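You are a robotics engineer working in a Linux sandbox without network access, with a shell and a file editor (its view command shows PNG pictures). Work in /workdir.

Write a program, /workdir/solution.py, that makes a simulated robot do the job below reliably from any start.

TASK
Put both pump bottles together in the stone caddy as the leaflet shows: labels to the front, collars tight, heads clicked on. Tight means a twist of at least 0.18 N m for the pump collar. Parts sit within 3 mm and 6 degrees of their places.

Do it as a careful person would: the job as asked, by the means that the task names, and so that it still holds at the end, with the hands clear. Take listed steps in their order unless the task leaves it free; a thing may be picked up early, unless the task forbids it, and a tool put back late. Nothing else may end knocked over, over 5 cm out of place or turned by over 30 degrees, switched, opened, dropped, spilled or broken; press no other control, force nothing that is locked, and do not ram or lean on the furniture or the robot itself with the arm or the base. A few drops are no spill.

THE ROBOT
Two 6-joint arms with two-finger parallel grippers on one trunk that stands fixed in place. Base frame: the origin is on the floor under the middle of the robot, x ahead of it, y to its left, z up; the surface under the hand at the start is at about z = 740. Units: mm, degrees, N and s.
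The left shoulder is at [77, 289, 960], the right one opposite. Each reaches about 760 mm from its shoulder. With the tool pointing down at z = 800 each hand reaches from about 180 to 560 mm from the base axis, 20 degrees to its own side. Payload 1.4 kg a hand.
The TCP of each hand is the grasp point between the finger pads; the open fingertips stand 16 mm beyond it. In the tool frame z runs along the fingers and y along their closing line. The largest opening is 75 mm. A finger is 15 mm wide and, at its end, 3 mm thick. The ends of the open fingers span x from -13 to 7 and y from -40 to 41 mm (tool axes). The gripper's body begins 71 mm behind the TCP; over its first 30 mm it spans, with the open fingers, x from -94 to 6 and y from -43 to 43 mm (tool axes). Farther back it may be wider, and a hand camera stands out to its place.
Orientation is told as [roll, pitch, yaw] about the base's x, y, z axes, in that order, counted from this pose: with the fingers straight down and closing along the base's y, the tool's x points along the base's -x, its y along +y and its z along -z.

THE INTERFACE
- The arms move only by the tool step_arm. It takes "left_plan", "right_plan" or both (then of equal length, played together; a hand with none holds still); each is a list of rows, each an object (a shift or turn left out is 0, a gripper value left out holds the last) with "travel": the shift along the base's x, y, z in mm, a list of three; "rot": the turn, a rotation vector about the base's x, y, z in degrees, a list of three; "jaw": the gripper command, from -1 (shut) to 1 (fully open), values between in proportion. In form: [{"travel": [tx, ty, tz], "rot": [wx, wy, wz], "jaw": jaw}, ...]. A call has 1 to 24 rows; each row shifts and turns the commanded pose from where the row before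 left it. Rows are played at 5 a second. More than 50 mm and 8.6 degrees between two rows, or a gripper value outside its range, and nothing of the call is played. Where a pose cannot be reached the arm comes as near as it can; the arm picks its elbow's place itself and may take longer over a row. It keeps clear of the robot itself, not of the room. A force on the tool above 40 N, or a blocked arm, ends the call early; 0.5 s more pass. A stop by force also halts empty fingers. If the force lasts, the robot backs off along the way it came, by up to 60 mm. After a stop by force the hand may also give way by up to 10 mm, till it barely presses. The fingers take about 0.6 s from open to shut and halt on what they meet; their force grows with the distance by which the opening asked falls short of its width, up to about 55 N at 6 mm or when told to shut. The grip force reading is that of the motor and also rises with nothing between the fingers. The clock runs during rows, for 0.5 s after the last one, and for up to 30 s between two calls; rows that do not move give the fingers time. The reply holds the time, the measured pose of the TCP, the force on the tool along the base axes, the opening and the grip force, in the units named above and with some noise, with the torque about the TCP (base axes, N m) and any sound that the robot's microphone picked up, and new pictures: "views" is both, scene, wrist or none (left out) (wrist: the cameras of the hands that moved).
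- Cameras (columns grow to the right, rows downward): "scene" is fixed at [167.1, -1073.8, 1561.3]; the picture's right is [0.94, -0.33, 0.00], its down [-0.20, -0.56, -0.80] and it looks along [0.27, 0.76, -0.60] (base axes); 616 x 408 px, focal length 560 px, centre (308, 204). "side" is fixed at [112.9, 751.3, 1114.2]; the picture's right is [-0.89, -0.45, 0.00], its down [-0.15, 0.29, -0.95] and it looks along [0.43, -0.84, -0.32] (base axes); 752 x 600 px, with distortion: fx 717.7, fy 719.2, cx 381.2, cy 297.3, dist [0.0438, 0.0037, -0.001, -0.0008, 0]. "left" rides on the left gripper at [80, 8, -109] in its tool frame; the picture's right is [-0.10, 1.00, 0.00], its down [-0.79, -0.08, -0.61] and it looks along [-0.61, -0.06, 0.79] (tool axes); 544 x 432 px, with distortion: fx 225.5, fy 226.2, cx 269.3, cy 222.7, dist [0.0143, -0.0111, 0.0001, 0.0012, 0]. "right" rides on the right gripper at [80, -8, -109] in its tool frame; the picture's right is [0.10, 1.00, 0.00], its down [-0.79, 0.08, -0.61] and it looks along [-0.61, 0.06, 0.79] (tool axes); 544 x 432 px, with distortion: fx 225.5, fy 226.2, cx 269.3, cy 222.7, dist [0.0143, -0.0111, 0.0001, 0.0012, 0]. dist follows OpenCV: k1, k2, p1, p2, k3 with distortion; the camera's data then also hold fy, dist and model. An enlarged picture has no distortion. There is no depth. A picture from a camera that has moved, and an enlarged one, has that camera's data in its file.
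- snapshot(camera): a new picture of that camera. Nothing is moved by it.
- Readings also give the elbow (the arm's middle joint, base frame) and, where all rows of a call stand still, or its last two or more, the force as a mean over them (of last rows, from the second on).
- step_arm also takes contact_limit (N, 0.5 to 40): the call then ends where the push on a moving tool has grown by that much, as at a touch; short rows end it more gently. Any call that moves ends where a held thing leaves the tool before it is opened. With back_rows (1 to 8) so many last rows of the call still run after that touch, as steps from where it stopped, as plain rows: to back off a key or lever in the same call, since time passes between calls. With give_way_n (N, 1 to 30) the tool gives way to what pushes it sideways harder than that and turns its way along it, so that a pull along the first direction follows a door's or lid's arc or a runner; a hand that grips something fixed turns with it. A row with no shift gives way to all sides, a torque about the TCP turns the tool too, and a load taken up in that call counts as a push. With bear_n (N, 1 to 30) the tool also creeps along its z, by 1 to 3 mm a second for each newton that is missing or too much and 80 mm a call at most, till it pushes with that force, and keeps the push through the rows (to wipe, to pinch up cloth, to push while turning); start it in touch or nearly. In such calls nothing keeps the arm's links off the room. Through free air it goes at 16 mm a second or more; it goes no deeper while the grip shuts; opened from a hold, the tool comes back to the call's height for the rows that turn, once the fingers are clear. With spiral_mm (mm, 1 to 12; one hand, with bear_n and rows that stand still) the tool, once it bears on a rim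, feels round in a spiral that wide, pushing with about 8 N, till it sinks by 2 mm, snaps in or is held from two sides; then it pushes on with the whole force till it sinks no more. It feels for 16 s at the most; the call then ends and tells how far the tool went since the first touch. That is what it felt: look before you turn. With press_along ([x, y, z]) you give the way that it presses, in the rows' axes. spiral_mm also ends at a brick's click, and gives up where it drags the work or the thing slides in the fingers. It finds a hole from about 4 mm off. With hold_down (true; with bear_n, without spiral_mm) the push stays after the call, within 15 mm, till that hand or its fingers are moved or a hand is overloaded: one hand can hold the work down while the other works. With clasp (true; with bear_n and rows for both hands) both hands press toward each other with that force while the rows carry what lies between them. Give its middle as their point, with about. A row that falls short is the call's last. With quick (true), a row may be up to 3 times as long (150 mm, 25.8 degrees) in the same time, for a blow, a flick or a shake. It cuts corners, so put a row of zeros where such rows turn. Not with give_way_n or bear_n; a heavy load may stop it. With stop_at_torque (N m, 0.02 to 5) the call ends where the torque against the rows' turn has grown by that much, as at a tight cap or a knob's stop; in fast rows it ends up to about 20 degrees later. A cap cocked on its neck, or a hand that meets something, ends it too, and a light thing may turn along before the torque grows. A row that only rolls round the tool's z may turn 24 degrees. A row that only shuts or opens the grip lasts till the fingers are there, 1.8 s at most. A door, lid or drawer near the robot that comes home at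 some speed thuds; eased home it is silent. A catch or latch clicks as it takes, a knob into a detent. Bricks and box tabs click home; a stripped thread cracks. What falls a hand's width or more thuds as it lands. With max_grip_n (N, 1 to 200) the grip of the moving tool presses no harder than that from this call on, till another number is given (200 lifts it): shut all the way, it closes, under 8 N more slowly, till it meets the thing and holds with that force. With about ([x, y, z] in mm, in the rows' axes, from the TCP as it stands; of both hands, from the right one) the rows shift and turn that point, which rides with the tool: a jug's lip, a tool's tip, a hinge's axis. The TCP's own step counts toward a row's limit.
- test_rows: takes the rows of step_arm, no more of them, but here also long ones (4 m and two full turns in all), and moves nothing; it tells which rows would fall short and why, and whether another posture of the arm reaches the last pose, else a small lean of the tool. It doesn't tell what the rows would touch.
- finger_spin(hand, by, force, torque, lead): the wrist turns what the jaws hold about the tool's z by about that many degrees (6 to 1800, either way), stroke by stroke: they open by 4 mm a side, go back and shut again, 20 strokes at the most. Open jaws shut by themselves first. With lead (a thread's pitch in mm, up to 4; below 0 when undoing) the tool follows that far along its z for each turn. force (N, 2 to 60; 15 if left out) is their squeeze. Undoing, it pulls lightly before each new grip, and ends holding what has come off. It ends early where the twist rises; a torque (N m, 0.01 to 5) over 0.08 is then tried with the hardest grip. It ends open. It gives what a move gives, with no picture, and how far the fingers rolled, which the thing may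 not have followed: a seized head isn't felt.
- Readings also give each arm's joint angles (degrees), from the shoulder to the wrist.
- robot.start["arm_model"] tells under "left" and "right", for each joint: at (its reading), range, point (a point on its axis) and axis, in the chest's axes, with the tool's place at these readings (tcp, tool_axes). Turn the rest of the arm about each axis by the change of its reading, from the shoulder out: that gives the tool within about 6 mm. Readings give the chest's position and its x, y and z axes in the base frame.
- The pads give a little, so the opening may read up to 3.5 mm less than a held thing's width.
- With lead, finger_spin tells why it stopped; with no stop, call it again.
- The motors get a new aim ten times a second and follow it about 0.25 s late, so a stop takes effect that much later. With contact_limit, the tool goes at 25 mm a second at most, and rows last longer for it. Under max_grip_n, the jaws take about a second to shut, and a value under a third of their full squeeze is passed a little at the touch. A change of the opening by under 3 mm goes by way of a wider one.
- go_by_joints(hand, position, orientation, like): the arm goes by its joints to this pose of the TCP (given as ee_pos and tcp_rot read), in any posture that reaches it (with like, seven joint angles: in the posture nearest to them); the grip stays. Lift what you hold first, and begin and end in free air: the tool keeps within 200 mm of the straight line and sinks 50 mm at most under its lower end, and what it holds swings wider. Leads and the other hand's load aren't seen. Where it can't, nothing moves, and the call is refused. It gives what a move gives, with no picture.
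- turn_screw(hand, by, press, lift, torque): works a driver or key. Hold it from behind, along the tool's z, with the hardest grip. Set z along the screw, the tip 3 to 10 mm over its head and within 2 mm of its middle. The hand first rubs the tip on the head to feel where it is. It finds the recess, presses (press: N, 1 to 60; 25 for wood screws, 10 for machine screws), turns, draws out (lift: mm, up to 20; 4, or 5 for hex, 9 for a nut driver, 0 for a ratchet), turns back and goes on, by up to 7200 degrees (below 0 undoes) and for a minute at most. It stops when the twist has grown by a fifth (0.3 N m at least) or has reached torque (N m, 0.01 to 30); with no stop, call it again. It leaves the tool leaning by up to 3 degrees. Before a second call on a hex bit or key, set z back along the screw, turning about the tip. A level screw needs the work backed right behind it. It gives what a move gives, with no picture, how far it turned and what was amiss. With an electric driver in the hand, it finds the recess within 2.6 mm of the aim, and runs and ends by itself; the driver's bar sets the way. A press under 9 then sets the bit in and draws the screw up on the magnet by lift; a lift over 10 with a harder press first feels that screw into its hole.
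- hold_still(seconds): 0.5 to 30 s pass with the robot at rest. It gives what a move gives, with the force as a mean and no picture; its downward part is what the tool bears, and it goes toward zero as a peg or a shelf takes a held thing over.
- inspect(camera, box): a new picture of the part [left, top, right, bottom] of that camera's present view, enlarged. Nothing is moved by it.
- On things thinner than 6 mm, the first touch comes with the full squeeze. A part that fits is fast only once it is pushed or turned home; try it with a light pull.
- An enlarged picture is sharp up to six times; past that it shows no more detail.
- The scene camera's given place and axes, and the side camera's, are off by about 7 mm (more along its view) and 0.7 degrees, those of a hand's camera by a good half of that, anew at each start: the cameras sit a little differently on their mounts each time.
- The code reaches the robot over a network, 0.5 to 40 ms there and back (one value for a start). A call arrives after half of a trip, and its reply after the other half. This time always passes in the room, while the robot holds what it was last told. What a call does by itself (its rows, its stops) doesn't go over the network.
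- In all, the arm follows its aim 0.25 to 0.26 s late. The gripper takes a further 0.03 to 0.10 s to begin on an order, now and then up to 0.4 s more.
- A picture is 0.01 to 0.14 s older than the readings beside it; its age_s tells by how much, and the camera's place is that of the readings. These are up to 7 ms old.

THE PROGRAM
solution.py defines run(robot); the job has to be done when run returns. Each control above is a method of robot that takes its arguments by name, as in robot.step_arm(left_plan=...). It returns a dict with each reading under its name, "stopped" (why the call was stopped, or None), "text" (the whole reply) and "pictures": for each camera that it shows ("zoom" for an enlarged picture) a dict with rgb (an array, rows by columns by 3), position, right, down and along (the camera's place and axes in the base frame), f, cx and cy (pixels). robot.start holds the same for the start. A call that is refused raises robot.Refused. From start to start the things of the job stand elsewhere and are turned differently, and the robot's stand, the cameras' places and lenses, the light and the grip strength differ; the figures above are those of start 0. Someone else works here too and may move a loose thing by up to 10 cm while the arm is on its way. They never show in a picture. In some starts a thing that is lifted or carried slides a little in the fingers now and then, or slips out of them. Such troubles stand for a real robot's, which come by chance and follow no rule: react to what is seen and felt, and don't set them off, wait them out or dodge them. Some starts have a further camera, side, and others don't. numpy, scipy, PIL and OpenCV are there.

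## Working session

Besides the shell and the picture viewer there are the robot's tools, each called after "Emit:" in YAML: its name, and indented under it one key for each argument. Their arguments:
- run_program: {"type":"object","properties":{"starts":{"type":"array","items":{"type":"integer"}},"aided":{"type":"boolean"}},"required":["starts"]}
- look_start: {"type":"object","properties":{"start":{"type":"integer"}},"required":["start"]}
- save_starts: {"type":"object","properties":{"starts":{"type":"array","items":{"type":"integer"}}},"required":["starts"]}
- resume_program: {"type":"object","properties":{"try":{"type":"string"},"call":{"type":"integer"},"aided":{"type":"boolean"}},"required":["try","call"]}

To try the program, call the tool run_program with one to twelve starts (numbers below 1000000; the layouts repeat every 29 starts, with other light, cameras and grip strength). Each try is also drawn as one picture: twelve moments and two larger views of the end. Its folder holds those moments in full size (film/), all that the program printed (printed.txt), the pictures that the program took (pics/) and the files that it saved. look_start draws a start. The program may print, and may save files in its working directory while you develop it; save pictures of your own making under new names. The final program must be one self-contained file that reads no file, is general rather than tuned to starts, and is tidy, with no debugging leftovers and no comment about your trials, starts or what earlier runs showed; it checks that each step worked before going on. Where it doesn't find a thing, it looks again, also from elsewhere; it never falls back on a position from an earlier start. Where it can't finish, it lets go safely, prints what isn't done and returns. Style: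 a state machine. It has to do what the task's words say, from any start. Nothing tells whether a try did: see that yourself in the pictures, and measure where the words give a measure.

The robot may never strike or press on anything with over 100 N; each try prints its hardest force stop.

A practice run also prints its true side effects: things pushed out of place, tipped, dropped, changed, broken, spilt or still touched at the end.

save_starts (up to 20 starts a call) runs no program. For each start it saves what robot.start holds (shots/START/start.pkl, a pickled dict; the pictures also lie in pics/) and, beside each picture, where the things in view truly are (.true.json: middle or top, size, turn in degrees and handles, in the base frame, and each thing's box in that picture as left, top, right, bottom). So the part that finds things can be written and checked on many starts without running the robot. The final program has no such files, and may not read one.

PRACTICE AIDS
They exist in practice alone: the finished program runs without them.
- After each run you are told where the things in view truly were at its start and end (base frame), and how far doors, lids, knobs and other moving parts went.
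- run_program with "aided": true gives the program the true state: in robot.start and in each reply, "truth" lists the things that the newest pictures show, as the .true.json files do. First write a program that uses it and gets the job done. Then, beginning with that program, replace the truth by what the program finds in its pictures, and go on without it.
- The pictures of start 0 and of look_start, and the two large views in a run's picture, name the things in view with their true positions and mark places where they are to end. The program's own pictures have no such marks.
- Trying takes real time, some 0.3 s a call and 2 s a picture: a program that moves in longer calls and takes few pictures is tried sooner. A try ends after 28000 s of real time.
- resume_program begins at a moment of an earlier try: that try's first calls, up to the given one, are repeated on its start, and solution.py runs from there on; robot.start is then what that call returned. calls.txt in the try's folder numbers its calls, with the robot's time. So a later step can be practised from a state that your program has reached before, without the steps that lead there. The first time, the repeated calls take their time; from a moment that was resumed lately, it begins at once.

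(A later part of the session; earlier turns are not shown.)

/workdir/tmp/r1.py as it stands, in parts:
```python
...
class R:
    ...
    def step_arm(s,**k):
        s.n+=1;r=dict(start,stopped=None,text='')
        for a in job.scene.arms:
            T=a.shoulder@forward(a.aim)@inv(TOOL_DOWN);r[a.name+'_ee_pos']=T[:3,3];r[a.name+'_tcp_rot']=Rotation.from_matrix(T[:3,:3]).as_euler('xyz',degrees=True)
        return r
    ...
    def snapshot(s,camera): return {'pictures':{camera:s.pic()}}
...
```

Emit:
run_program:
  starts: [6012,6007,7019,7024,7025,7028,7033,7036,7042,7043,7045,7046]

```text
start 6012: the program ran to its end; ended at 732 s after 584 calls; force stops 0; side effects: none; picture: runs/057_start6012/film.png
truly, at the start (base frame, mm): stone caddy middle [514.0, -137.0, 756.0], turned -94.0 degrees; hand wash bottle middle [650.0, 68.0, 794.0], turned -49.0 degrees; pump barrel middle [505.0, -426.0, 752.0], turned -121.0 degrees; pump spring middle [363.0, -125.0, 753.0], turned 5.0 degrees; pump piston middle [628.0, -188.0, 764.0], turned -141.0 degrees; dish soap bottle middle [555.0, 156.0, 794.0], turned -70.0 degrees; pump barrel middle [369.0, -391.0, 751.0], turned 18.0 degrees; pump spring middle [599.0, -109.0, 753.0], turned -177.0 degrees; pump piston middle [412.0, -158.0, 764.0], turned -42.0 degrees; pump collar middle [401.0, 7.0, 755.0], turned -54.0 degrees; pump head middle [474.0, 189.0, 752.0], turned -157.0 degrees; pump collar middle [440.0, 105.0, 755.0], turned -50.0 degrees; pump head middle [579.0, 287.0, 752.0], turned -84.0 degrees
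truly, at the end (base frame, mm): stone caddy middle [514.0, -137.0, 756.0], turned -94.0 degrees; hand wash bottle middle [517.0, -85.0, 802.0], turned -95.0 degrees; pump barrel middle [509.0, -189.0, 815.0], turned 176.0 degrees; pump spring middle [518.0, -86.0, 843.0], turned 97.0 degrees; pump piston middle [509.0, -189.0, 880.0], turned 164.0 degrees; dish soap bottle middle [509.0, -189.0, 802.0], turned -94.0 degrees; pump barrel middle [518.0, -85.0, 815.0], turned 51.0 degrees; pump spring middle [511.0, -189.0, 843.0], turned 150.0 degrees; pump piston middle [518.0, -85.0, 880.0], turned -144.0 degrees; pump collar middle [517.0, -85.0, 858.0], turned -44.0 degrees; pump head middle [507.0, -84.0, 906.0], turned -96.0 degrees; pump collar middle [509.0, -189.0, 858.0], turned -145.0 degrees; pump head middle [499.0, -188.0, 906.0], turned -94.0 degrees
Both pump bottles are put together.

start 6007: the program ran to its end; ended at 865 s after 703 calls; force stops 0; side effects: none; picture: runs/057_start6007/film.png
truly, at the start (base frame, mm): stone caddy middle [581.0, 34.0, 756.0], turned 9.0 degrees; hand wash bottle middle [604.0, 161.0, 794.0], turned -51.0 degrees; pump barrel middle [346.0, -279.0, 753.0], turned -69.0 degrees; pump spring middle [446.0, -7.0, 753.0], turned 123.0 degrees; pump piston middle [569.0, -388.0, 764.0], turned -22.0 degrees; dish soap bottle middle [664.0, 295.0, 794.0], turned -113.0 degrees; pump barrel middle [574.0, -148.0, 752.0], turned -34.0 degrees; pump spring middle [398.0, 11.0, 753.0], turned 81.0 degrees; pump piston middle [414.0, -152.0, 764.0], turned -177.0 degrees; pump collar middle [488.0, 213.0, 755.0], turned 12.0 degrees; pump head middle [546.0, 296.0, 752.0], turned -126.0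 degrees; pump collar middle [407.0, 152.0, 755.0], turned -14.0 degrees; pump head middle [425.0, 356.0, 752.0], turned -111.0 degrees; pump stand middle [622.0, -215.0, 778.0], turned -90.0 degrees
truly, at the end (base frame, mm): stone caddy middle [581.0, 34.0, 756.0], turned 9.0 degrees; hand wash bottle middle [529.0, 26.0, 802.0], turned 8.0 degrees; pump barrel middle [529.0, 26.0, 815.0], turned 91.0 degrees; pump spring middle [633.0, 44.0, 843.0], turned 135.0 degrees; pump piston middle [529.0, 26.0, 880.0], turned 3.0 degrees; dish soap bottle middle [632.0, 42.0, 802.0], turned 8.0 degrees; pump barrel middle [632.0, 42.0, 815.0], turned 34.0 degrees; pump spring middle [529.0, 27.0, 843.0], turned 63.0 degrees; pump piston middle [632.0, 42.0, 880.0], turned -177.0 degrees; pump collar middle [529.0, 26.0, 858.0], turned -33.0 degrees; pump head middle [634.0, 32.0, 906.0], turned 10.0 degrees; pump collar middle [632.0, 42.0, 858.0], turned -60.0 degrees; pump head middle [531.0, 16.0, 906.0], turned 10.0 degrees
Setback in carry: the right arm was stopped: stopped in row 9 (right hand): the held thing left the tool; the commanded pose is now the measured one.
Both pump bottles are put together.

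start 7019: the program ran to its end; ended at 799 s after 656 calls; force stops 0; side effects: none; picture: runs/057_start7019/film.png
truly, at the start (base frame, mm): stone caddy middle [570.0, -203.0, 756.0], turned -25.0 degrees; hand wash bottle middle [532.0, 21.0, 794.0], turned -113.0 degrees; pump barrel middle [714.0, -546.0, 752.0], turned 27.0 degrees; pump spring middle [499.0, -538.0, 753.0], turned 172.0 degrees; pump piston middle [401.0, -444.0, 764.0], turned -16.0 degrees; dish soap bottle middle [558.0, 150.0, 794.0], turned -90.0 degrees; pump barrel middle [394.0, -223.0, 752.0], turned -24.0 degrees; pump spring middle [397.0, -572.0, 753.0], turned -63.0 degrees; pump piston middle [567.0, -642.0, 764.0], turned 4.0 degrees; pump collar middle [416.0, -25.0, 755.0], turned -73.0 degrees; pump head middle [453.0, 141.0, 752.0], turned -102.0 degrees; pump collar middle [454.0, 72.0, 755.0], turned -74.0 degrees; pump head middle [562.0, 219.0, 752.0], turned -74.0 degrees; pump stand middle [622.0, -415.0, 778.0], turned -90.0 degrees
truly, at the end (base frame, mm): stone caddy middle [570.0, -203.0, 756.0], turned -25.0 degrees; hand wash bottle middle [523.0, -181.0, 802.0], turned -25.0 degrees; pump piston middle [617.0, -224.0, 880.0], turned 13.0 degrees; dish soap bottle middle [617.0, -224.0, 802.0], turned -26.0 degrees; pump piston middle [522.0, -180.0, 880.0], turned -18.0 degrees; pump collar middle [523.0, -181.0, 858.0], turned -83.0 degrees; pump head middle [612.0, -234.0, 906.0], turned -26.0 degrees; pump collar middle [617.0, -224.0, 858.0], turned 171.0 degrees; pump head middle [518.0, -190.0, 906.0], turned -26.0 degrees
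Setback in approach: the head is not where it was.
Both pump bottles are put together.

start 7024: the program ran to its end; ended at 762 s after 604 calls; force stops 0; side effects: none; picture: runs/057_start7024/film.png
truly, at the start (base frame, mm): stone caddy middle [490.0, -134.0, 756.0], turned -170.0 degrees; hand wash bottle middle [502.0, 54.0, 794.0], turned 103.0 degrees; pump barrel middle [791.0, -299.0, 752.0], turned 52.0 degrees; pump spring middle [519.0, -447.0, 753.0], turned -13.0 degrees; pump piston middle [414.0, -443.0, 764.0], turned -76.0 degrees; dish soap bottle middle [733.0, 151.0, 794.0], turned -107.0 degrees; pump barrel middle [417.0, -517.0, 751.0], turned 29.0 degrees; pump spring middle [404.0, 8.0, 753.0], turned 42.0 degrees; pump piston middle [655.0, -102.0, 764.0], turned 11.0 degrees; pump collar middle [431.0, 62.0, 755.0], turned 14.0 degrees; pump head middle [590.0, 248.0, 752.0], turned -66.0 degrees; pump collar middle [522.0, 160.0, 755.0], turned -95.0 degrees; pump head middle [385.0, 243.0, 752.0], turned -106.0 degrees; pump stand middle [622.0, -315.0, 778.0], turned -90.0 degrees
truly, at the end (base frame, mm): stone caddy middle [490.0, -134.0, 756.0], turned -170.0 degrees; hand wash bottle middle [541.0, -125.0, 802.0], turned -171.0 degrees; pump barrel middle [542.0, -125.0, 815.0], turned 31.0 degrees; pump spring middle [543.0, -125.0, 843.0], turned 66.0 degrees; pump piston middle [542.0, -125.0, 880.0], turned -111.0 degrees; dish soap bottle middle [439.0, -143.0, 802.0], turned -172.0 degrees; pump barrel middle [439.0, -143.0, 815.0], turned 67.0 degrees; pump spring middle [440.0, -143.0, 843.0], turned -146.0 degrees; pump piston middle [439.0, -143.0, 880.0], turned -87.0 degrees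; pump collar middle [541.0, -125.0, 858.0], turned -33.0 degrees; pump head middle [540.0, -115.0, 906.0], turned -171.0 degrees; pump collar middle [439.0, -143.0, 858.0], turned -179.0 degrees; pump head middle [437.0, -132.0, 906.0], turned -170.0 degrees
Both pump bottles are put together.

start 7025: the program ran to its end; ended at 903 s after 694 calls; force stops 0; side effects: none; picture: runs/057_start7025/film.png
truly, at the start (base frame, mm): stone caddy middle [509.0, -169.0, 756.0], turned 80.0 degrees; hand wash bottle middle [533.0, 82.0, 794.0], turned -89.0 degrees; pump barrel middle [711.0, -344.0, 752.0], turned -10.0 degrees; pump spring middle [354.0, -362.0, 753.0], turned -109.0 degrees; pump piston middle [512.0, -520.0, 764.0], turned -93.0 degrees; dish soap bottle middle [606.0, 48.0, 794.0], turned -103.0 degrees; pump barrel middle [576.0, -526.0, 752.0], turned -9.0 degrees; pump spring middle [479.0, -329.0, 753.0], turned 130.0 degrees; pump piston middle [723.0, -219.0, 764.0], turned -164.0 degrees; pump collar middle [472.0, -8.0, 755.0], turned -40.0 degrees; pump head middle [367.0, 167.0, 752.0], turned 11.0 degrees; pump collar middle [405.0, 33.0, 755.0], turned -89.0 degrees; pump head middle [536.0, 176.0, 752.0], turned -116.0 degrees; pump stand middle [622.0, -365.0, 778.0], turned -90.0 degrees
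truly, at the end (base frame, mm): stone caddy middle [509.0, -169.0, 756.0], turned 80.0 degrees; hand wash bottle middle [500.0, -221.0, 802.0], turned 78.0 degrees; pump barrel middle [518.0, -119.0, 815.0], turned 74.0 degrees; pump spring middle [499.0, -221.0, 843.0], turned -14.0 degrees; pump piston middle [519.0, -119.0, 880.0], turned -73.0 degrees; dish soap bottle middle [518.0, -119.0, 802.0], turned 80.0 degrees; pump barrel middle [500.0, -221.0, 815.0], turned 114.0 degrees; pump spring middle [519.0, -117.0, 843.0], turned -123.0 degrees; pump piston middle [500.0, -221.0, 880.0], turned 113.0 degrees; pump collar middle [500.0, -221.0, 858.0], turned -76.0 degrees; pump head middle [529.0, -121.0, 906.0], turned 80.0 degrees; pump collar middle [518.0, -119.0, 858.0], turned 177.0 degrees; pump head middle [510.0, -223.0, 906.0], turned 80.0 degrees; pump stand middle [618.0, -365.0, 778.0], turned -90.0 degrees
Both pump bottles are put together.

start 7028: the program ran to its end; ended at 874 s after 676 calls; force stops 0; side effects: none; picture: runs/057_start7028/film.png
truly, at the start (base frame, mm): stone caddy middle [575.0, 15.0, 756.0], turned -134.0 degrees; hand wash bottle middle [565.0, 234.0, 794.0], turned -48.0 degrees; pump barrel middle [455.0, -316.0, 752.0], turned 52.0 degrees; pump spring middle [704.0, -122.0, 753.0], turned -64.0 degrees; pump piston middle [401.0, -193.0, 764.0], turned -54.0 degrees; dish soap bottle middle [676.0, 285.0, 794.0], turned 69.0 degrees; pump barrel middle [472.0, -191.0, 752.0], turned 24.0 degrees; pump spring middle [357.0, -348.0, 753.0], turned -28.0 degrees; pump piston middle [414.0, -90.0, 764.0], turned 71.0 degrees; pump collar middle [406.0, 48.0, 755.0], turned 27.0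 degrees; pump head middle [453.0, 324.0, 752.0], turned -7.0 degrees; pump collar middle [424.0, 156.0, 755.0], turned -61.0 degrees; pump head middle [588.0, 327.0, 752.0], turned 133.0 degrees; pump stand middle [622.0, -215.0, 778.0], turned -90.0 degrees
truly, at the end (base frame, mm): stone caddy middle [575.0, 15.0, 756.0], turned -134.0 degrees; hand wash bottle middle [611.0, 52.0, 802.0], turned -135.0 degrees; pump barrel middle [539.0, -23.0, 815.0], turned 70.0 degrees; pump spring middle [610.0, 53.0, 843.0], turned -110.0 degrees; pump piston middle [539.0, -24.0, 880.0], turned -81.0 degrees; dish soap bottle middle [539.0, -23.0, 802.0], turned -134.0 degrees; pump barrel middle [611.0, 52.0, 815.0], turned 99.0 degrees; pump spring middle [538.0, -23.0, 843.0], turned 75.0 degrees; pump piston middle [611.0, 51.0, 880.0], turned 136.0 degrees; pump collar middle [539.0, -23.0, 858.0], turned -71.0 degrees; pump head middle [603.0, 59.0, 906.0], turned -135.0 degrees; pump collar middle [611.0, 52.0, 858.0], turned -24.0 degrees; pump head middle [532.0, -16.0, 906.0], turned -134.0 degrees
Both pump bottles are put together.

start 7033: the program ran to its end; ended at 800 s after 643 calls; force stops 0; side effects: none; picture: runs/057_start7033/film.png
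truly, at the start (base frame, mm): stone caddy middle [574.0, -157.0, 756.0], turned -80.0 degrees; hand wash bottle middle [789.0, -66.0, 794.0], turned -81.0 degrees; pump barrel middle [770.0, -445.0, 752.0], turned 43.0 degrees; pump spring middle [411.0, -112.0, 753.0], turned -101.0 degrees; pump piston middle [764.0, -292.0, 764.0], turned 1.0 degrees; dish soap bottle middle [590.0, 62.0, 794.0], turned -86.0 degrees; pump barrel middle [481.0, -380.0, 752.0], turned 129.0 degrees; pump spring middle [461.0, -301.0, 753.0], turned -154.0 degrees; pump piston middle [450.0, -534.0, 764.0], turned -153.0 degrees; pump collar middle [455.0, -35.0, 755.0], turned -15.0 degrees; pump head middle [498.0, 114.0, 752.0], turned -106.0 degrees; pump collar middle [498.0, 38.0, 755.0], turned -66.0 degrees; pump head middle [506.0, 203.0, 752.0], turned -105.0 degrees; pump stand middle [672.0, -415.0, 778.0], turned -90.0 degrees
truly, at the end (base frame, mm): stone caddy middle [574.0, -157.0, 756.0], turned -80.0 degrees; hand wash bottle middle [565.0, -106.0, 802.0], turned -81.0 degrees; pump barrel middle [583.0, -208.0, 815.0], turned 52.0 degrees; pump spring middle [565.0, -107.0, 843.0], turned -165.0 degrees; pump piston middle [565.0, -106.0, 880.0], turned -33.0 degrees; dish soap bottle middle [583.0, -208.0, 802.0], turned -81.0 degrees; pump barrel middle [565.0, -106.0, 815.0], turned 69.0 degrees; pump spring middle [584.0, -208.0, 843.0], turned -77.0 degrees; pump piston middle [584.0, -208.0, 880.0], turned 179.0 degrees; pump collar middle [583.0, -208.0, 858.0], turned 10.0 degrees; pump head middle [573.0, -210.0, 906.0], turned -79.0 degrees; pump collar middle [565.0, -106.0, 858.0], turned -98.0 degrees; pump head middle [554.0, -107.0,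 906.0], turned -81.0 degrees
Both pump bottles are put together.

start 7036: the program ran to its end; ended at 874 s after 684 calls; force stops 0; side effects: none; picture: runs/057_start7036/film.png
truly, at the start (base frame, mm): stone caddy middle [600.0, -12.0, 756.0], turned -94.0 degrees; hand wash bottle middle [760.0, 59.0, 794.0], turned -57.0 degrees; pump barrel middle [544.0, -216.0, 752.0], turned 69.0 degrees; pump spring middle [471.0, -97.0, 753.0], turned 173.0 degrees; pump piston middle [710.0, -97.0, 764.0], turned -151.0 degrees; dish soap bottle middle [663.0, 255.0, 794.0], turned -114.0 degrees; pump barrel middle [554.0, -405.0, 752.0], turned 179.0 degrees; pump spring middle [757.0, -319.0, 753.0], turned 158.0 degrees; pump piston middle [416.0, -138.0, 764.0], turned -106.0 degrees; pump collar middle [436.0, -25.0, 755.0], turned -12.0 degrees; pump head middle [555.0, 262.0, 752.0], turned -110.0 degrees; pump collar middle [494.0, 179.0, 755.0], turned 24.0 degrees; pump head middle [445.0, 314.0, 752.0], turned -59.0 degrees
truly, at the end (base frame, mm): stone caddy middle [600.0, -12.0, 756.0], turned -94.0 degrees; hand wash bottle middle [603.0, 40.0, 802.0], turned -95.0 degrees; pump barrel middle [596.0, -64.0, 815.0], turned 86.0 degrees; pump spring middle [603.0, 39.0, 843.0], turned -140.0 degrees; pump piston middle [597.0, -64.0, 880.0], turned 153.0 degrees; dish soap bottle middle [596.0, -64.0, 802.0], turned -95.0 degrees; pump barrel middle [603.0, 40.0, 815.0], turned 130.0 degrees; pump spring middle [597.0, -65.0, 843.0], turned 133.0 degrees; pump piston middle [604.0, 40.0, 880.0], turned -127.0 degrees; pump collar middle [603.0, 40.0, 858.0], turned 65.0 degrees; pump head middle [586.0, -63.0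, 906.0], turned -95.0 degrees; pump collar middle [596.0, -64.0, 858.0], turned -34.0 degrees; pump head middle [593.0, 41.0, 906.0], turned -95.0 degrees
Both pump bottles are put together.

start 7042: the program ran to its end; ended at 808 s after 628 calls; force stops 0; side effects: none; picture: runs/057_start7042/film.png
truly, at the start (base frame, mm): stone caddy middle [532.0, -30.0, 756.0], turned -56.0 degrees; hand wash bottle middle [514.0, 158.0, 794.0], turned -58.0 degrees; pump barrel middle [598.0, -528.0, 752.0], turned 97.0 degrees; pump spring middle [366.0, -384.0, 753.0], turned 71.0 degrees; pump piston middle [386.0, -87.0, 764.0], turned 9.0 degrees; dish soap bottle middle [692.0, 248.0, 794.0], turned -93.0 degrees; pump barrel middle [695.0, -82.0, 752.0], turned -157.0 degrees; pump spring middle [486.0, -364.0, 753.0], turned 96.0 degrees; pump piston middle [540.0, -425.0, 764.0], turned -172.0 degrees; pump collar middle [365.0, 23.0, 755.0], turned -93.0 degrees; pump head middle [462.0, 280.0, 752.0], turned -134.0 degrees; pump collar middle [372.0, 87.0, 755.0], turned -23.0 degrees; pump head middle [379.0, 304.0, 752.0], turned -57.0 degrees; pump stand middle [622.0, -265.0, 778.0], turned -90.0 degrees
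truly, at the end (base frame, mm): stone caddy middle [532.0, -30.0, 756.0], turned -56.0 degrees; hand wash bottle middle [503.0, 12.0, 802.0], turned -57.0 degrees; pump barrel middle [503.0, 12.0, 815.0], turned 71.0 degrees; pump spring middle [561.0, -73.0, 843.0], turned 20.0 degrees; pump piston middle [562.0, -73.0, 880.0], turned -52.0 degrees; dish soap bottle middle [562.0, -73.0, 802.0], turned -57.0 degrees; pump barrel middle [562.0, -73.0, 815.0], turned 87.0 degrees; pump spring middle [503.0, 11.0, 843.0], turned 69.0 degrees; pump piston middle [503.0, 12.0, 880.0], turned -63.0 degrees; pump collar middle [562.0, -73.0, 858.0], turned -134.0 degrees; pump head middle [553.0, -79.0, 906.0], turned -56.0 degrees; pump collar middle [503.0, 12.0, 858.0], turned -84.0 degrees; pump head middle [494.0, 6.0, 906.0], turned -56.0 degrees
Both pump bottles are put together.

start 7043: the program ran to its end; ended at 851 s after 672 calls; force stops 0; side effects: none; picture: runs/057_start7043/film.png
truly, at the start (base frame, mm): stone caddy middle [528.0, -166.0, 756.0], turned 42.0 degrees; hand wash bottle middle [651.0, 52.0, 794.0], turned 73.0 degrees; pump barrel middle [324.0, -343.0, 752.0], turned 6.0 degrees; pump spring middle [404.0, -20.0, 753.0], turned 127.0 degrees; pump piston middle [389.0, -137.0, 764.0], turned -44.0 degrees; dish soap bottle middle [476.0, 32.0, 794.0], turned -77.0 degrees; pump barrel middle [409.0, -442.0, 752.0], turned -25.0 degrees; pump spring middle [652.0, -342.0, 753.0], turned -26.0 degrees; pump piston middle [388.0, -304.0, 764.0], turned -83.0 degrees; pump collar middle [346.0, -4.0, 755.0], turned -66.0 degrees; pump head middle [360.0, 178.0, 752.0], turned -80.0 degrees; pump collar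 middle [322.0, 75.0, 755.0], turned -103.0 degrees; pump head middle [469.0, 271.0, 752.0], turned -108.0 degrees; pump stand middle [572.0, -365.0, 778.0], turned -90.0 degrees
truly, at the end (base frame, mm): stone caddy middle [528.0, -166.0, 756.0], turned 42.0 degrees; hand wash bottle middle [490.0, -201.0, 802.0], turned 40.0 degrees; pump barrel middle [568.0, -131.0, 815.0], turned 67.0 degrees; pump spring middle [568.0, -131.0, 843.0], turned 155.0 degrees; pump piston middle [490.0, -201.0, 880.0], turned -97.0 degrees; dish soap bottle middle [568.0, -132.0, 802.0], turned 40.0 degrees; pump barrel middle [490.0, -200.0, 815.0], turned -46.0 degrees; pump spring middle [491.0, -200.0, 843.0], turned 118.0 degrees; pump piston middle [568.0, -132.0, 880.0], turned -52.0 degrees; pump collar middle [490.0, -201.0, 858.0], turned -78.0 degrees; pump head middle [497.0, -208.0, 907.0], turned 42.0 degrees; pump collar middle [568.0, -132.0, 858.0], turned -67.0 degrees; pump head middle [575.0, -139.0, 908.0], turned 41.0 degrees; pump stand middle [572.0, -365.0, 778.0], turned -90.0 degrees
Setback in carry: the right arm was stopped: stopped in row 9 (right hand): the held thing left the tool; the commanded pose is now the measured one.
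Setback in approach: the spring is not where it was.
Both pump bottles are put together.

start 7045: the program ran to its end; ended at 902 s after 684 calls; force stops 0; side effects: none; picture: runs/057_start7045/film.png
truly, at the start (base frame, mm): stone caddy middle [468.0, -22.0, 756.0], turned 90.0 degrees; hand wash bottle middle [591.0, 236.0, 794.0], turned -80.0 degrees; pump barrel middle [674.0, -185.0, 752.0], turned 134.0 degrees; pump spring middle [459.0, -156.0, 753.0], turned -171.0 degrees; pump piston middle [572.0, 19.0, 764.0], turned 31.0 degrees; dish soap bottle middle [701.0, 224.0, 794.0], turned -90.0 degrees; pump barrel middle [509.0, -451.0, 752.0], turned -118.0 degrees; pump spring middle [326.0, -303.0, 753.0], turned 80.0 degrees; pump piston middle [653.0, -311.0, 764.0], turned 162.0 degrees; pump collar middle [477.0, 189.0, 755.0], turned -112.0 degrees; pump head middle [390.0, 295.0, 752.0], turned -80.0 degrees; pump collar middle [361.0, 151.0, 755.0], turned -75.0 degrees; pump head middle [421.0, 424.0, 752.0], turned 3.0 degrees
truly, at the end (base frame, mm): stone caddy middle [468.0, -22.0, 756.0], turned 90.0 degrees; hand wash bottle middle [468.0, -74.0, 802.0], turned 89.0 degrees; pump barrel middle [468.0, -74.0, 815.0], turned 79.0 degrees; pump spring middle [470.0, -74.0, 843.0], turned 165.0 degrees; pump piston middle [468.0, -74.0, 880.0], turned 22.0 degrees; dish soap bottle middle [467.0, 30.0, 802.0], turned 88.0 degrees; pump barrel middle [467.0, 30.0, 815.0], turned 66.0 degrees; pump spring middle [467.0, 29.0, 843.0], turned 133.0 degrees; pump piston middle [467.0, 30.0, 880.0], turned -147.0 degrees; pump collar middle [467.0, 30.0, 858.0], turned 168.0 degrees; pump head middle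 [479.0, -74.0, 906.0], turned 90.0 degrees; pump collar middle [468.0, -74.0, 858.0], turned -159.0 degrees; pump head middle [478.0, 30.0, 906.0], turned 91.0 degrees; pump stand middle [574.0, -215.0, 778.0], turned -90.0 degrees
Both pump bottles are put together.

start 7046: the program ran to its end; ended at 770 s after 625 calls; force stops 0; side effects: none; picture: runs/057_start7046/film.png
truly, at the start (base frame, mm): stone caddy middle [510.0, -114.0, 756.0], turned -76.0 degrees; hand wash bottle middle [594.0, 79.0, 794.0], turned -79.0 degrees; pump barrel middle [331.0, -572.0, 752.0], turned 2.0 degrees; pump spring middle [347.0, -86.0, 753.0], turned -77.0 degrees; pump piston middle [616.0, -215.0, 764.0], turned 11.0 degrees; dish soap bottle middle [529.0, 167.0, 794.0], turned -108.0 degrees; pump barrel middle [346.0, -222.0, 752.0], turned 156.0 degrees; pump spring middle [399.0, -381.0, 753.0], turned -9.0 degrees; pump piston middle [762.0, -388.0, 764.0], turned -152.0 degrees; pump collar middle [319.0, -8.0, 755.0], turned -88.0 degrees; pump head middle [426.0, 143.0, 752.0], turned -118.0 degrees; pump collar middle [328.0, 94.0, 755.0], turned 61.0 degrees; pump head middle [401.0, 268.0, 752.0], turned -63.0 degrees; pump stand middle [572.0, -365.0, 778.0], turned -90.0 degrees
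truly, at the end (base frame, mm): stone caddy middle [510.0, -114.0, 756.0], turned -76.0 degrees; hand wash bottle middle [498.0, -64.0, 802.0], turned -77.0 degrees; pump barrel middle [498.0, -64.0, 815.0], turned 49.0 degrees; pump spring middle [498.0, -64.0, 843.0], turned -165.0 degrees; pump piston middle [498.0, -64.0, 880.0], turned -10.0 degrees; dish soap bottle middle [523.0, -165.0, 802.0], turned -77.0 degrees; pump barrel middle [524.0, -165.0, 815.0], turned 66.0 degrees; pump spring middle [524.0, -164.0, 843.0], turned 109.0 degrees; pump piston middle [524.0, -165.0, 880.0], turned 165.0 degrees; pump collar middle [523.0, -165.0, 858.0], turned -131.0 degrees; pump head middle [513.0, -168.0, 906.0], turned -75.0 degrees; pump collar middle [498.0, -64.0, 858.0], turned -40.0 degrees; pump head middle [488.0, -67.0, 906.0], turned -76.0 degrees; pump stand middle [572.0, -366.0, 778.0], turned -90.0 degrees
Setback in grasp: the right arm was stopped: stopped in row 3 (right hand): the held thing left the tool; the commanded pose is now the measured one.
Both pump bottles are put together.
```

```bash
cd /workdir; cp -r src old/v16; grep -n "SEAT\|SETBACK\|MOVE" runs/057_start7043/log.txt | cut -c1-170; grep -n -i "click\|snap" runs/057_start7043/log.txt | cut -c1-250; grep -n "FITTINGS = " -A12 src/*.py | cut -c1-160
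```

```text
151:[60 t37 c29] MOVE spring green right hold 2 cost 6.89 final False lean 30.0 from [ 652. -339.  753.] to [ 479. -421.] pick [-4. 68. 49. 33. -2. -9.]
183:[81 t68 c35] MOVE green green right hold 0 cost 1.0 final True lean 58.0 from [474.  36. 794.] to [ 566. -127.] pick [53. 56. 63. 47. 59. 70.]
254:[118 t107 c37] SEAT green [-0.  -0.   0.  -0.  -0.  -1.5] tilt 0.04 False
256:[118 t107 c39] MOVE amber amber left hold 0 cost 0.48 final True lean 54.0 from [650.  58. 794.] to [ 489. -196.] pick [-24.  53.  73.  -2.  -6.  -6.]
342:[162 t155 c41] SEAT amber [-0.1 -0.4 -0.1 -0.3  0.4  0.8] tilt 0.47 False
344:[162 t155 c45] MOVE barrel green right hold 0 cost 0.47 final True lean 54.0 from [ 408. -440.  752.] to [ 566. -128.] pick [-46.  51.  94.  46. -26.  62.]
362:[173 t175 c45] SETBACK carry the right arm was stopped: stopped in row 9 (right hand): the held thing left the tool; the commanded pose is now the measured one
387:[188 t178 c50] MOVE barrel green right hold 0 cost 0.83 final True lean 54.0 from [ 322. -341.  752.] to [ 566. -127.] pick [-35.  47. 104.  53. -18.  44.]
458:[221 t219 c52] SEAT barrel [-0.3 -0.1 14.  -0.1 -0.2 20.3] tilt 0.16 False
460:[221 t219 c54] MOVE barrel amber right hold 0 cost 0.86 final True lean 60.0 from [ 460. -400.  751.] to [ 489. -197.] pick [-31.  65.  62.  64. -20.  44.]
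526:[249 t254 c57] SEAT barrel [-0.   0.4 14.   0.4 -0.2  0.4] tilt 0.43 False
528:[249 t254 c59] MOVE spring green right hold 0 cost 0.17 final True lean 30.0 from [ 478. -422.  753.] to [ 566. -128.] pick [-22.  42.  97.  30. -27. -72.]
534:[253 t263 c60] SETBACK approach the spring is not where it was
556:[266 t266 c66] MOVE spring green right hold 0 cost 0.44 final True lean 30.0 from [401. -16. 753.] to [ 566. -127.] pick [ 42.  36. 111.   4.  10.  12.]
660:[295 t302 c83] SEAT spring [ 0.   0.  82.   0.   0.  29.9] tilt 0.0 False
662:[295 t302 c85] MOVE spring amber right hold 0 cost 0.05 final True lean 12.0 from [ 484. -410.  753.] to [ 489. -197.] pick [-15.  47.  87.  41.  12.  62.]
767:[324 t349 c101] SEAT spring [  0.    0.   82.    0.    0.  170.2] tilt 0.0 False
769:[324 t349 c103] MOVE piston green right hold 0 cost 0.61 final True lean 30.0 from [ 386. -301.  764.] to [ 565. -127.] pick [  4.  16. 140.  -4.  15.  22.]
837:[352 t392 c106] SEAT piston [ -0.4  -0.3 107.9   0.1  -0.1  39.5] tilt 0.13 False
839:[352 t392 c108] MOVE piston amber right hold 0 cost 0.4 final True lean 12.0 from [ 387. -133.  764.] to [ 489. -197.] pick [ 27.  32. 110.  26.   0.  -7.]
912:[384 t423 c112] SEAT piston [ -0.4  -0.  107.9   0.1   0.1 -90.7] tilt 0.15 False
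914:[384 t423 c114] MOVE collar green right hold 0 cost 0.74 final True lean 30.0 from [319.  79. 755.] to [ 566. -128.] pick [62. 54. 77. 48. 31. 87.]
992:[416 t462 c117] SEAT collar [ -0.   -0.2 101.6   0.2   0.   10.3] tilt 0.2 False
1073:[475 t580 c119] SEAT collar [-0.2  0.2 95.5  0.6  0.3  9.5] tilt 0.67 True
1075:[475 t580 c120] MOVE collar amber right hold 0 cost 0.55 final True lean 12.0 from [343.   0. 755.] to [ 489. -197.] pick [46. 43. 96. 30.  8. 30.]
1152:[505 t614 c122] SEAT collar [  0.   -0.2 101.8   0.2   0.1  -8.8] tilt 0.21 False
1232:[561 t724 c123] SEAT collar [ 0.2  0.6 95.7  0.9 -0.1 -8.2] tilt 0.93 True
1234:[561 t724 c127] MOVE head green left hold 0 cost 2.01 final False lean 42.0 from [465. 276. 752.] to [355. -11.] pick [ -2.  30. 132. -25.  10.   9.]
1266:[581 t749 c131] MOVE head green right hold 0 cost 0.46 final True lean 42.0 from [360.  -1. 752.] to [ 566. -129.] pick [ 35.  34. 122.  -5. -31. -47.]
1339:[614 t788 c132] SEAT head [  0.5  -0.5 146.2  -1.7  -0.6   0.4] tilt 1.77 True
1341:[614 t788 c135] MOVE head amber left hold 0 cost 1.68 final False lean 42.0 from [356. 183. 752.] to [355. -11.] pick [-32.  20. 148. -25. -27. -37.]
1373:[634 t814 c136] MOVE head amber right hold 0 cost 0.13 final True lean 24.0 from [360.  -0. 752.] to [ 488. -197.] pick [ 43.  36. 111.  12.  -9. -27.]
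1443:[665 t847 c137] SEAT head [  0.   -0.5 145.9  -0.7   0.4  -0.1] tilt 0.85 True
1322:[608 t783 c132]     right 3 rows [-3.8 -0.2 -7.3]  -> [ 563.2 -127.7  916.5] F [-2.7 -1.9  7.4] T [-0.03, -0.05, 0.01] gap 32.5 55.7  right joints allow a turn about the tool's z of: [70.0, -170.0] | heard: snap
1426:[659 t843 c137]     right 3 rows [-2.1  0.  -4.4]  -> [ 486.1 -196.4  918.8] F [-1.  -0.7  6.4] T [-0.03, -0.08, 0.05] gap 32.6 56.1  right joints allow a turn about the tool's z of: [50.0, -190.0] | heard: snap
src/55_plan.py:31:FITTINGS = {
src/55_plan.py-32-    "amber": Fitting(24, 24, 0, 0, 0),
src/55_plan.py-33-    "green": Fitting(24, 24, 0, 0, 0),
src/55_plan.py-34-    "barrel": Fitting(108, 48, 25, 14, 1),
src/55_plan.py-35-    "spring": Fitting(120, 120, 110, 82, 2),
src/55_plan.py-36-    "piston": Fitting(120, 120, 109, 108, 2),
src/55_plan.py-37-    "collar": Fitting(156, 131, 101.5, 101.5, 4),
src/55_plan.py-38-    "head": Fitting(156, 156, 152, 144.6, 4),
src/55_plan.py-39-}
src/55_plan.py-40-SUNK_HEIGHT = 82.0
src/55_plan.py-41-TOPPLING = {"head": [(0.55, -0.835, 0), (-0.55, -0.835, 0)]}  # set down on its spout, a head falls on its side
src/55_plan.py-42-FACING = BOTTLES + ("head",)
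src/55_plan.py-43-GRIP_TURNS, GRIP_LEANS = np.meshgrid(np.arange(0, 360, 6.0), np.r_[-156:157:6, 56, 58, 63], indexing="ij")
```

```bash
cd /workdir && sed -n 1,178p src/50_rig.py
```

```text
# ---------------------------------------------------------------------------- moving and looking

ROW_TRAVEL, ROW_TURN, MAX_ROWS = 45.0, 8.2, 24
GREATEST_LAG = 11.0


class Setback(Exception):
    """A step did not go as planned."""


class Rig:
    """Talks to the robot, and keeps the scene up to date with its replies.

    Snapped tells whether a snap has been heard since the fingers last closed.
    """

    def __init__(self, robot, scene):
        self.robot, self.scene, self.reply, self.snapped = robot, scene, robot.start, False

    @property
    def fell_short(self):
        return "out of reach" in self.reply["text"]

    def take(self, reply):
        self.reply = reply
        self.snapped |= "snap" in str(reply.get("heard"))
        for arm in self.scene.arms:
            arm.follow(arm.reading(reply))
            arm.gap = reply[arm.name + "_finger_gap"]

    def play(self, arm, rows, **options):
        """Plays the rows as far as the arm can follow them; returns why they were stopped, or None."""
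        for first in range(0, len(rows), MAX_ROWS):
            self.take(self.robot.step_arm(**{arm.name + "_plan": rows[first:first + MAX_ROWS]}, **options))
            if self.reply["stopped"]:
                arm.aim = arm.joints
            if self.reply["stopped"] or self.fell_short:
                break
        return self.reply["stopped"]

    def relax(self, arm):
        """Aims the arm at where it stands, so that it no longer strains against anything."""
        arm.feel_stop()
        joints = arm.joints.clip(LOWEST + 1, HIGHEST - 1)
        tool = arm.shoulder @ forward(joints) @ inv(TOOL_DOWN)
        with contextlib.suppress(self.robot.Refused):
            self.take(self.robot.go_by_joints(
                hand=arm.name, position=tool[:3, 3].tolist(), like=list(self.reply[arm.name + "_joint angles"]),
                orientation=Rotation.from_matrix(tool[:3, :3]).as_euler("xyz", degrees=True).tolist()))
            arm.aim = joints

    @staticmethod
    def rows(postures, pace):
        """Rows along straight lines in joint space, starting and ending gently."""
        postures = np.array(postures)
        knots = np.arange(len(postures))

        def steps(at):
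            tools = forward(np.stack([np.interp(at, knots, joint) for joint in postures.T], 1))
            return np.diff(tools[:, :3, 3], axis=0), rotvec(tools[1:] @ inv(tools[:-1]))

        fine = np.linspace(0, knots[-1], 20 * knots[-1] + 1)
        travel, turn = steps(fine)
        time = np.r_[0, np.maximum(norm(travel, axis=1) / ROW_TRAVEL, norm(turn, axis=1) / ROW_TURN).cumsum()] / pace
        shares = np.ones(1) if time[-1] < 0.5 else np.r_[0.5, np.ones(math.ceil(time[-1]) - 1), 0.5]
        travel, turn = steps(np.interp(np.r_[0, shares.cumsum()] / shares.sum() * time[-1], time, fine))
        return [{"travel": a.tolist(), "rot": b.tolist()} for a, b in zip(travel, turn)]

    def drive(self, arm, postures, pace=1.0, gap=None, touching=False, **options):
        """Moves the aim through the postures. In free air, where the arm comes to rest shows where it is aiming."""
        rows = self.rows([arm.aim, *postures], pace)
        if gap is not None:
            rows[0]["jaw"] = self.jaw(gap)
        arm.aim = postures[-1]
        stopped = self.play(arm, rows, **options)
        if stopped and not (touching and options):
            raise Setback(f"the {arm.name} arm was stopped: {stopped}")
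        if arm.held and arm.gap < EMPTY_GAP:
            raise Setback(f"the {arm.held.kind} has slipped from the fingers")
        if arm.lag() > GREATEST_LAG and not touching:
            raise Setback(f"the {arm.name} hand was held back")
        if self.fell_short:
            self.relax(arm)
        elif not touching:
            arm.aim = arm.aim + 0.4 * (arm.joints - arm.aim)
        return stopped

    def trace(self, arm, tools, force):
        """Moves the aim through tool poses that lie close together, one in each row, bearing down more and more."""
        postures = np.vstack([arm.aim, arm.joints_for(np.array(tools))])
        give = yielding(arm.joints, -force, apply(inv(arm.base.pose), arm.held.middle))
        postures += np.linspace(0, give, len(postures))
        arm.aim = postures[-1]
        stopped = self.play(arm, [row for pair in zip(postures, postures[1:]) for row in self.rows(pair, 1.0)])
        if stopped:
            raise Setback(f"the {arm.name} arm was stopped: {stopped}")

    def push(self, arm, joints, force, point):
        """Aims so far past a posture that the hand pushes upwards with this force at the point, and in no other way."""
        self.drive(arm, [joints + yielding(joints, force, apply(inv(arm.base.pose), point))], 0.1, touching=True)

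    def load(self, arm, weight, point):
        """Takes on a weight at the point, or gives it off; the arm then bends otherwise than its motors read."""
        self.push(arm, arm.aim, weight, point)
        arm.aim = arm.joints
        arm.wobble.loosen(4 * WOBBLE)

    @staticmethod
    def line(arm, goal):
        """Postures that take the tool straight to the goal."""
        start = arm.tool_at(arm.aim)
        step = unscrew(inv(start) @ goal)
        parts = np.linspace(0, 1, 2 + int(norm(step) / 12))[1:]
        return arm.joints_for(np.array([start @ screw(part * step) for part in parts]))

    def glide(self, arm, goal, pace=0.35, **options):
        postures = self.line(arm, goal)
        if arm.leeway(postures).min() < -2:
            raise Setback(f"the {arm.name} arm does not reach")
        return self.drive(arm, postures, pace, **options)

    def settle(self, arm, goal, tries=4):
        """Glides to the goal, and makes up for what the joints' friction holds back."""
        for _ in range(tries):
            if norm(unscrew(inv(arm.tool.pose) @ goal)) > 1.0:
                self.glide(arm, goal)

    def rise(self, arm, height, pace=0.4):
        """Upwards into free air, as far as the arm reaches."""
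        postures = self.line(arm, aloft(arm.tool.pose, height))
        postures = postures[np.minimum.accumulate(arm.leeway(postures)) > min(-0.5, arm.leeway(arm.joints))]
        if len(postures):
            self.drive(arm, postures, pace, touching=True)
            if arm.lag() > GREATEST_LAG:
                self.relax(arm)
            arm.aim = arm.joints

    @staticmethod
    def jaw(gap):
        return float(np.clip(2 * gap / FULL_GAP - 1, -1, 1))

    def grip(self, arm, force):
        arm.squeezing, self.snapped = True, False
        self.play(arm, [{"jaw": -1.0}], max_grip_n=force)

    def open(self, arm, gap):
        self.play(arm, [{"jaw": self.jaw(gap)}])
        arm.squeezing = False

    def picture(self, camera, points=None, margin=0.0):
        """A new picture, enlarged around the points if any are given; None if they are out of view."""
        if points is None:
            data = self.robot.snapshot(camera=camera.name)["pictures"][camera.name]
        else:
            local = apply(inv(camera.pose), points)
            local = local[local[:, 2] > 30]
            if not len(local):
                return None
            pixels = camera.f * local[:, :2] / local[:, 2:] + camera.centre
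            low, high = np.maximum(pixels.min(0), 0), np.minimum(pixels.max(0), camera.size)
            if (high <= low).any():
                return None
            wanted = high - low + 2 * margin * camera.f / local[:, 2].mean()
            size = camera.size * np.clip((wanted / camera.size).max(), 1 / 6, 1)
            corner = np.clip((low + high - size) / 2, 0, camera.size - size)
            frame = np.round(np.r_[corner, corner + size]).astype(int).tolist()
            data = self.robot.inspect(camera=camera.name, box=frame)["pictures"]["zoom"]
        for arm in self.scene.arms:
            if camera is arm.camera:
                arm.follow(camera_pose(data) @ inv(arm.mount))
        return Picture(camera, data)


def verdict(verdicts):
    """True if any picture shows the thing, else False if any shows that it is not there, else None."""
    return max(verdicts, key=[None, False, True].index, default=None)
```

```bash
cd /workdir && sed -n 1305,1340p runs/057_start7043/log.txt | cut -c1-175;  sed -n 1418,1444p runs/057_start7043/log.txt | cut -c1-175; cat runs/04[5-9]_*/log.txt runs/05*_*/log.txt | grep "SEAT head" | sed 's/.*head \[//' | awk '{printf "%.1f\n", int($3*2+0.5)/2}' | sort -n | uniq -c
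```

```text
[601 t775 c131]        green at [ 566.1 -127.7  802.2] tilt 0.2 yaw 40.3
[601 t775 c131]   fit 433 scene piston m0.97 s0.36 x2 step [-0.4 -1.  -0.4 -0.1 -0.1  0.1] scale 2.9
[601 t775 c131]        piston at [ 566.3 -128.   880. ] tilt 0.1 yaw 80.0
[601 t775 c131]   fit 434 scene head m0.93 s0.25 x2 step [ 1.1  0.8 -0.2 -0.2  0.1 -0.1] scale 2.9
[601 t775 c131]        head at [ 571.8 -135.2  920.6] tilt 0.3 yaw 40.8
[601 t775 c131]   fit 435 scene barrel m0.00 s0.00 x0 step [0. 0. 0. 0. 0. 0.] scale 2.7
[602 t775 c131]   fit 436 side green m0.78 s0.06 x0 step [-0.6 -0.3  0.4 -0.   0.  -0. ] scale 4.4
[602 t775 c131]   fit 437 side piston m1.00 s0.39 x0 step [ 1.8 -0.4 -0.6  0.1  0.   0.8] scale 4.6
[602 t775 c131]        piston at [ 566.2 -127.6  880. ] tilt 0.1 yaw 80.7
[602 t775 c132]   fit 438 side head m0.99 s0.59 x1 step [-0.7 -0.   0.3  0.5 -0.   0.1] scale 4.7
[602 t775 c132]        head at [ 571.7 -135.   920.6] tilt 0.4 yaw 40.8
[602 t775 c132]   fit 439 side barrel m0.00 s0.00 x0 step [0. 0. 0. 0. 0. 0.] scale 4.5
[603 t776 c132]     right 1 rows [ 0.3  0.3 -1.9]  -> [ 562.5 -126.6  931.1] F [-3.3 -2.1 -0.9] T [0.03, 0.01, 0.01] gap 32.5 56.0  right joints allow a turn about the tool's 
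[604 t779 c132]     right 12 rows [ -3.1  -0.3 -11.4]  -> [ 563.6 -128.1  923.4] F [-2.5 -1.2  1.5] T [0.0, -0.05, -0.04] gap 32.5 55.8  right joints allow a turn about the to
[605 t780 c132]     right 1 rows [ 3.1 -0.   3.7]  -> [ 564.1 -127.2  924.3] F [2.7 2.2 1.7] T [0.03, 0.06, 0.03] gap 32.5 55.7  right joints allow a turn about the tool's z o
[606 t781 c132]     right 4 rows [-4.9 -0.2 -6. ]  -> [ 563.4 -127.6  923. ] F [2.4 1.7 5.6] T [0.04, -0.02, -0.03] gap 32.5 56.1  right joints allow a turn about the tool's z
[607 t782 c132]     right 3 rows [-3.7 -0.2 -6.3]  -> [ 563.3 -127.6  920.7] F [-0.1  0.4  6.5] T [0.0, -0.03, 0.03] gap 32.5 55.8  right joints allow a turn about the tool's 
[608 t783 c132]     right 3 rows [-3.8 -0.2 -7.3]  -> [ 563.2 -127.7  916.5] F [-2.7 -1.9  7.4] T [-0.03, -0.05, 0.01] gap 32.5 55.7  right joints allow a turn about the tool'
[609 t785 c132]     right 4 rows [12.4  0.8 12.6]  -> [ 564.3 -128.1  918.4] F [-7.  -4.7  0.7] T [0.06, -0.01, 0.04] gap 32.5 56.0  right joints allow a turn about the tool's
[610 t786 c132]     right 1 rows [0 0 0]  -> [ 563.2 -127.3  916.4] F [1.3 0.8 1.1] T [-0.02, 0.01, -0.01] gap 45.5 0.0  right joints allow a turn about the tool's z of: [70.0
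[611 t788 c132]     right 4 rows [ 0.9 -0.4 39.9]  -> [ 563.9 -125.6  955.7] F [7.9 4.4 1.2] T [0.03, 0.07, 0.08] gap 45.5 0.0  right joints allow a turn about the tool's z of
[611 t788 c132] == confirm
[614 t788 c132]   fit 440 right green m0.00 s0.00 x0 step [0. 0. 0. 0. 0. 0.] scale 5.6
[614 t788 c132]   fit 441 scene green m0.59 s0.07 x0 step [ 0.2  0.3  0.3  0.  -0.   0. ] scale 2.7
[614 t788 c132]   fit 442 side green m0.00 s0.00 x0 step [0. 0. 0. 0. 0. 0.] scale 4.4
[614 t788 c132]   fit 443 right head m0.96 s1.00 x4 step [ 0.8  0.   1.9 -1.6 -0.6 -0.7] scale 5.9
[614 t788 c132]   fit 444 scene head m0.98 s0.85 x2 step [-0.3 -1.6  0.8 -0.8 -0.3 -0. ] scale 2.9
[614 t788 c132]   fit 445 side head m0.98 s1.00 x4 step [ 1.3 -0.   1.3 -1.5 -0.5  1. ] scale 4.7
[614 t788 c132]   fit 446 right head m0.96 s1.00 x4 step [ 0.8  0.   1.9 -1.6 -0.6 -0.7] scale 5.9
[614 t788 c132]        head at [ 573.1 -134.8  907. ] tilt 1.7 yaw 40.2
[614 t788 c132]   fit 447 scene head m0.97 s0.84 x0 step [-0.5 -1.  -0.2  0.  -0.1  0.2] scale 2.9
[614 t788 c132]        head at [ 573.1 -134.9  907.3] tilt 1.7 yaw 40.3
[614 t788 c132]   fit 448 side head m0.99 s1.00 x1 step [-0.3 -0.4  0.1 -0.3  0.   0.6] scale 4.7
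[614 t788 c132]        head at [ 573.3 -134.9  907.3] tilt 1.9 yaw 40.8
[614 t788 c132] SEAT head [  0.5  -0.5 146.2  -1.7  -0.6   0.4] tilt 1.77 True
[614 t788 c132] == choose
[653 t835 c137]   fit 473 side head m1.00 s0.44 x1 step [-0.6 -0.4  0.5  0.1 -0.1  0.2] scale 5.2
[653 t835 c137]        head at [ 495.6 -204.7  924.2] tilt 0.1 yaw 41.8
[653 t835 c137]   fit 474 side barrel m0.00 s0.00 x0 step [0. 0. 0. 0. 0. 0.] scale 4.9
[654 t836 c137]     right 1 rows [-0.4  0.3 -3.9]  -> [ 485.7 -196.7  933.2] F [1.4 0.3 1.6] T [-0.03, 0.07, -0.02] gap 32.6 55.9  right joints allow a turn about the tool's z
[655 t839 c137]     right 12 rows [-1.8  0.5 -9.5]  -> [ 485.4 -195.8  925. ] F [-0.9 -1.1  2.3] T [0.04, -0.03, 0.0] gap 32.6 56.4  right joints allow a turn about the tool's
[656 t840 c137]     right 1 rows [ 1.8 -0.2  1.6]  -> [ 486.1 -196.6  925.3] F [-1.9 -0.1  0.7] T [0.01, 0.07, -0.04] gap 32.6 55.4  right joints allow a turn about the tool's
[657 t841 c137]     right 3 rows [-2.7  0.2 -3.3]  -> [ 486.2 -196.2  924.3] F [2.5 1.4 5.1] T [0.04, -0.03, 0.0] gap 32.6 55.9  right joints allow a turn about the tool's z o
[658 t842 c137]     right 2 rows [-2.1  0.1 -3.7]  -> [ 486.2 -195.4  922.6] F [2.7 0.8 9. ] T [0.08, 0.01, 0.02] gap 32.6 55.9  right joints allow a turn about the tool's z o
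[659 t843 c137]     right 3 rows [-2.1  0.  -4.4]  -> [ 486.1 -196.4  918.8] F [-1.  -0.7  6.4] T [-0.03, -0.08, 0.05] gap 32.6 56.1  right joints allow a turn about the tool'
[660 t844 c137]     right 3 rows [ 6.9 -0.1  5.2]  -> [ 485.8 -195.8  919.7] F [2.3 1.8 3.9] T [0.02, 0.03, 0.0] gap 32.6 56.0  right joints allow a turn about the tool's z of
[661 t845 c137]     right 1 rows [0 0 0]  -> [ 484.6 -196.3  918.5] F [2.4 0.7 1.3] T [-0.02, 0.01, 0.03] gap 46.6 0.1  right joints allow a turn about the tool's z of: [50.0,
[662 t847 c137]     right 4 rows [-0.9 -0.4 39.7]  -> [ 485.3 -196.2  957.9] F [-1.6 -1.4 -0.7] T [0.03, -0.05, 0.0] gap 46.6 0.2  right joints allow a turn about the tool's z
[662 t847 c137] == confirm
[665 t847 c137]   fit 475 right amber m0.00 s0.00 x0 step [0. 0. 0. 0. 0. 0.] scale 4.4
[665 t847 c137]   fit 476 scene amber m0.55 s0.10 x0 step [ 0.4  0.7  0.6  0.  -0.   0. ] scale 2.6
[665 t847 c137]   fit 477 side amber m0.00 s0.00 x0 step [0. 0. 0. 0. 0. 0.] scale 4.8
[665 t847 c137]   fit 478 right head m0.99 s0.86 x1 step [ 0.6 -0.3  0.8 -0.7  0.4  0. ] scale 5.4
[665 t847 c137]   fit 479 scene head m0.98 s0.92 x2 step [-0.5 -1.   1.2 -0.5  0.4 -0.1] scale 2.7
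[665 t847 c137]   fit 480 side head m0.96 s0.84 x2 step [ 0.8 -0.3  0.9 -0.6  0.3  0.7] scale 5.1
[665 t847 c137]   fit 481 right head m0.99 s0.86 x1 step [ 0.6 -0.3  0.8 -0.7  0.4  0. ] scale 5.4
[665 t847 c137]        head at [ 495.7 -203.7  906. ] tilt 0.9 yaw 42.0
[665 t847 c137]   fit 482 scene head m0.99 s0.92 x2 step [-0.7 -0.6  0.8 -0.   0.1 -0. ] scale 2.7
[665 t847 c137]        head at [ 495.5 -203.9  906.9] tilt 1.0 yaw 42.0
[665 t847 c137]   fit 483 side head m0.96 s0.84 x1 step [ 0.5 -0.2 -0.5 -0.1 -0.   0.2] scale 5.1
[665 t847 c137]        head at [ 495.7 -204.2  906.7] tilt 1.1 yaw 42.1
[665 t847 c137] SEAT head [  0.   -0.5 145.9  -0.7   0.4  -0.1] tilt 0.85 True
[665 t847 c137] == choose
     33 144.5
     90 145.0
     15 145.5
      6 146.0
      2 146.5
```

```bash
cd /workdir && sed -n '604,613p' runs/057_start7043/calls.txt | cut -c1-200; cat > solution.py <<'EOF'
def run(robot):
    def go(t, n, **k):
        r = robot.step_arm(right_plan=[dict(travel=[x / n for x in t], **k)] * n)
        print(r["right_ee_pos"], r["right_contact_force"], r.get("heard"))
    go([-3.8, -0.2, -7.3], 3)
    go([-3.8, -0.2, -7.3], 3)
    go([-3.8, -0.2, -7.3], 3)
    go([11.4, 0.6, 21.9], 6)
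    go([12.4, 0.8, 12.6], 4)
    go([0, 0, 0], 1, jaw=0.22)
    go([0, 0, 40], 4)
    robot.snapshot(camera="side")
EOF
```

```text
604 779.1 s step_arm
605 779.8 s step_arm
606 781.2 s step_arm
607 782.3 s step_arm
608 783.4 s step_arm
609 784.9 s step_arm
610 786.1 s step_arm
611 787.7 s step_arm
612 787.7 s inspect
613 787.7 s inspect
```

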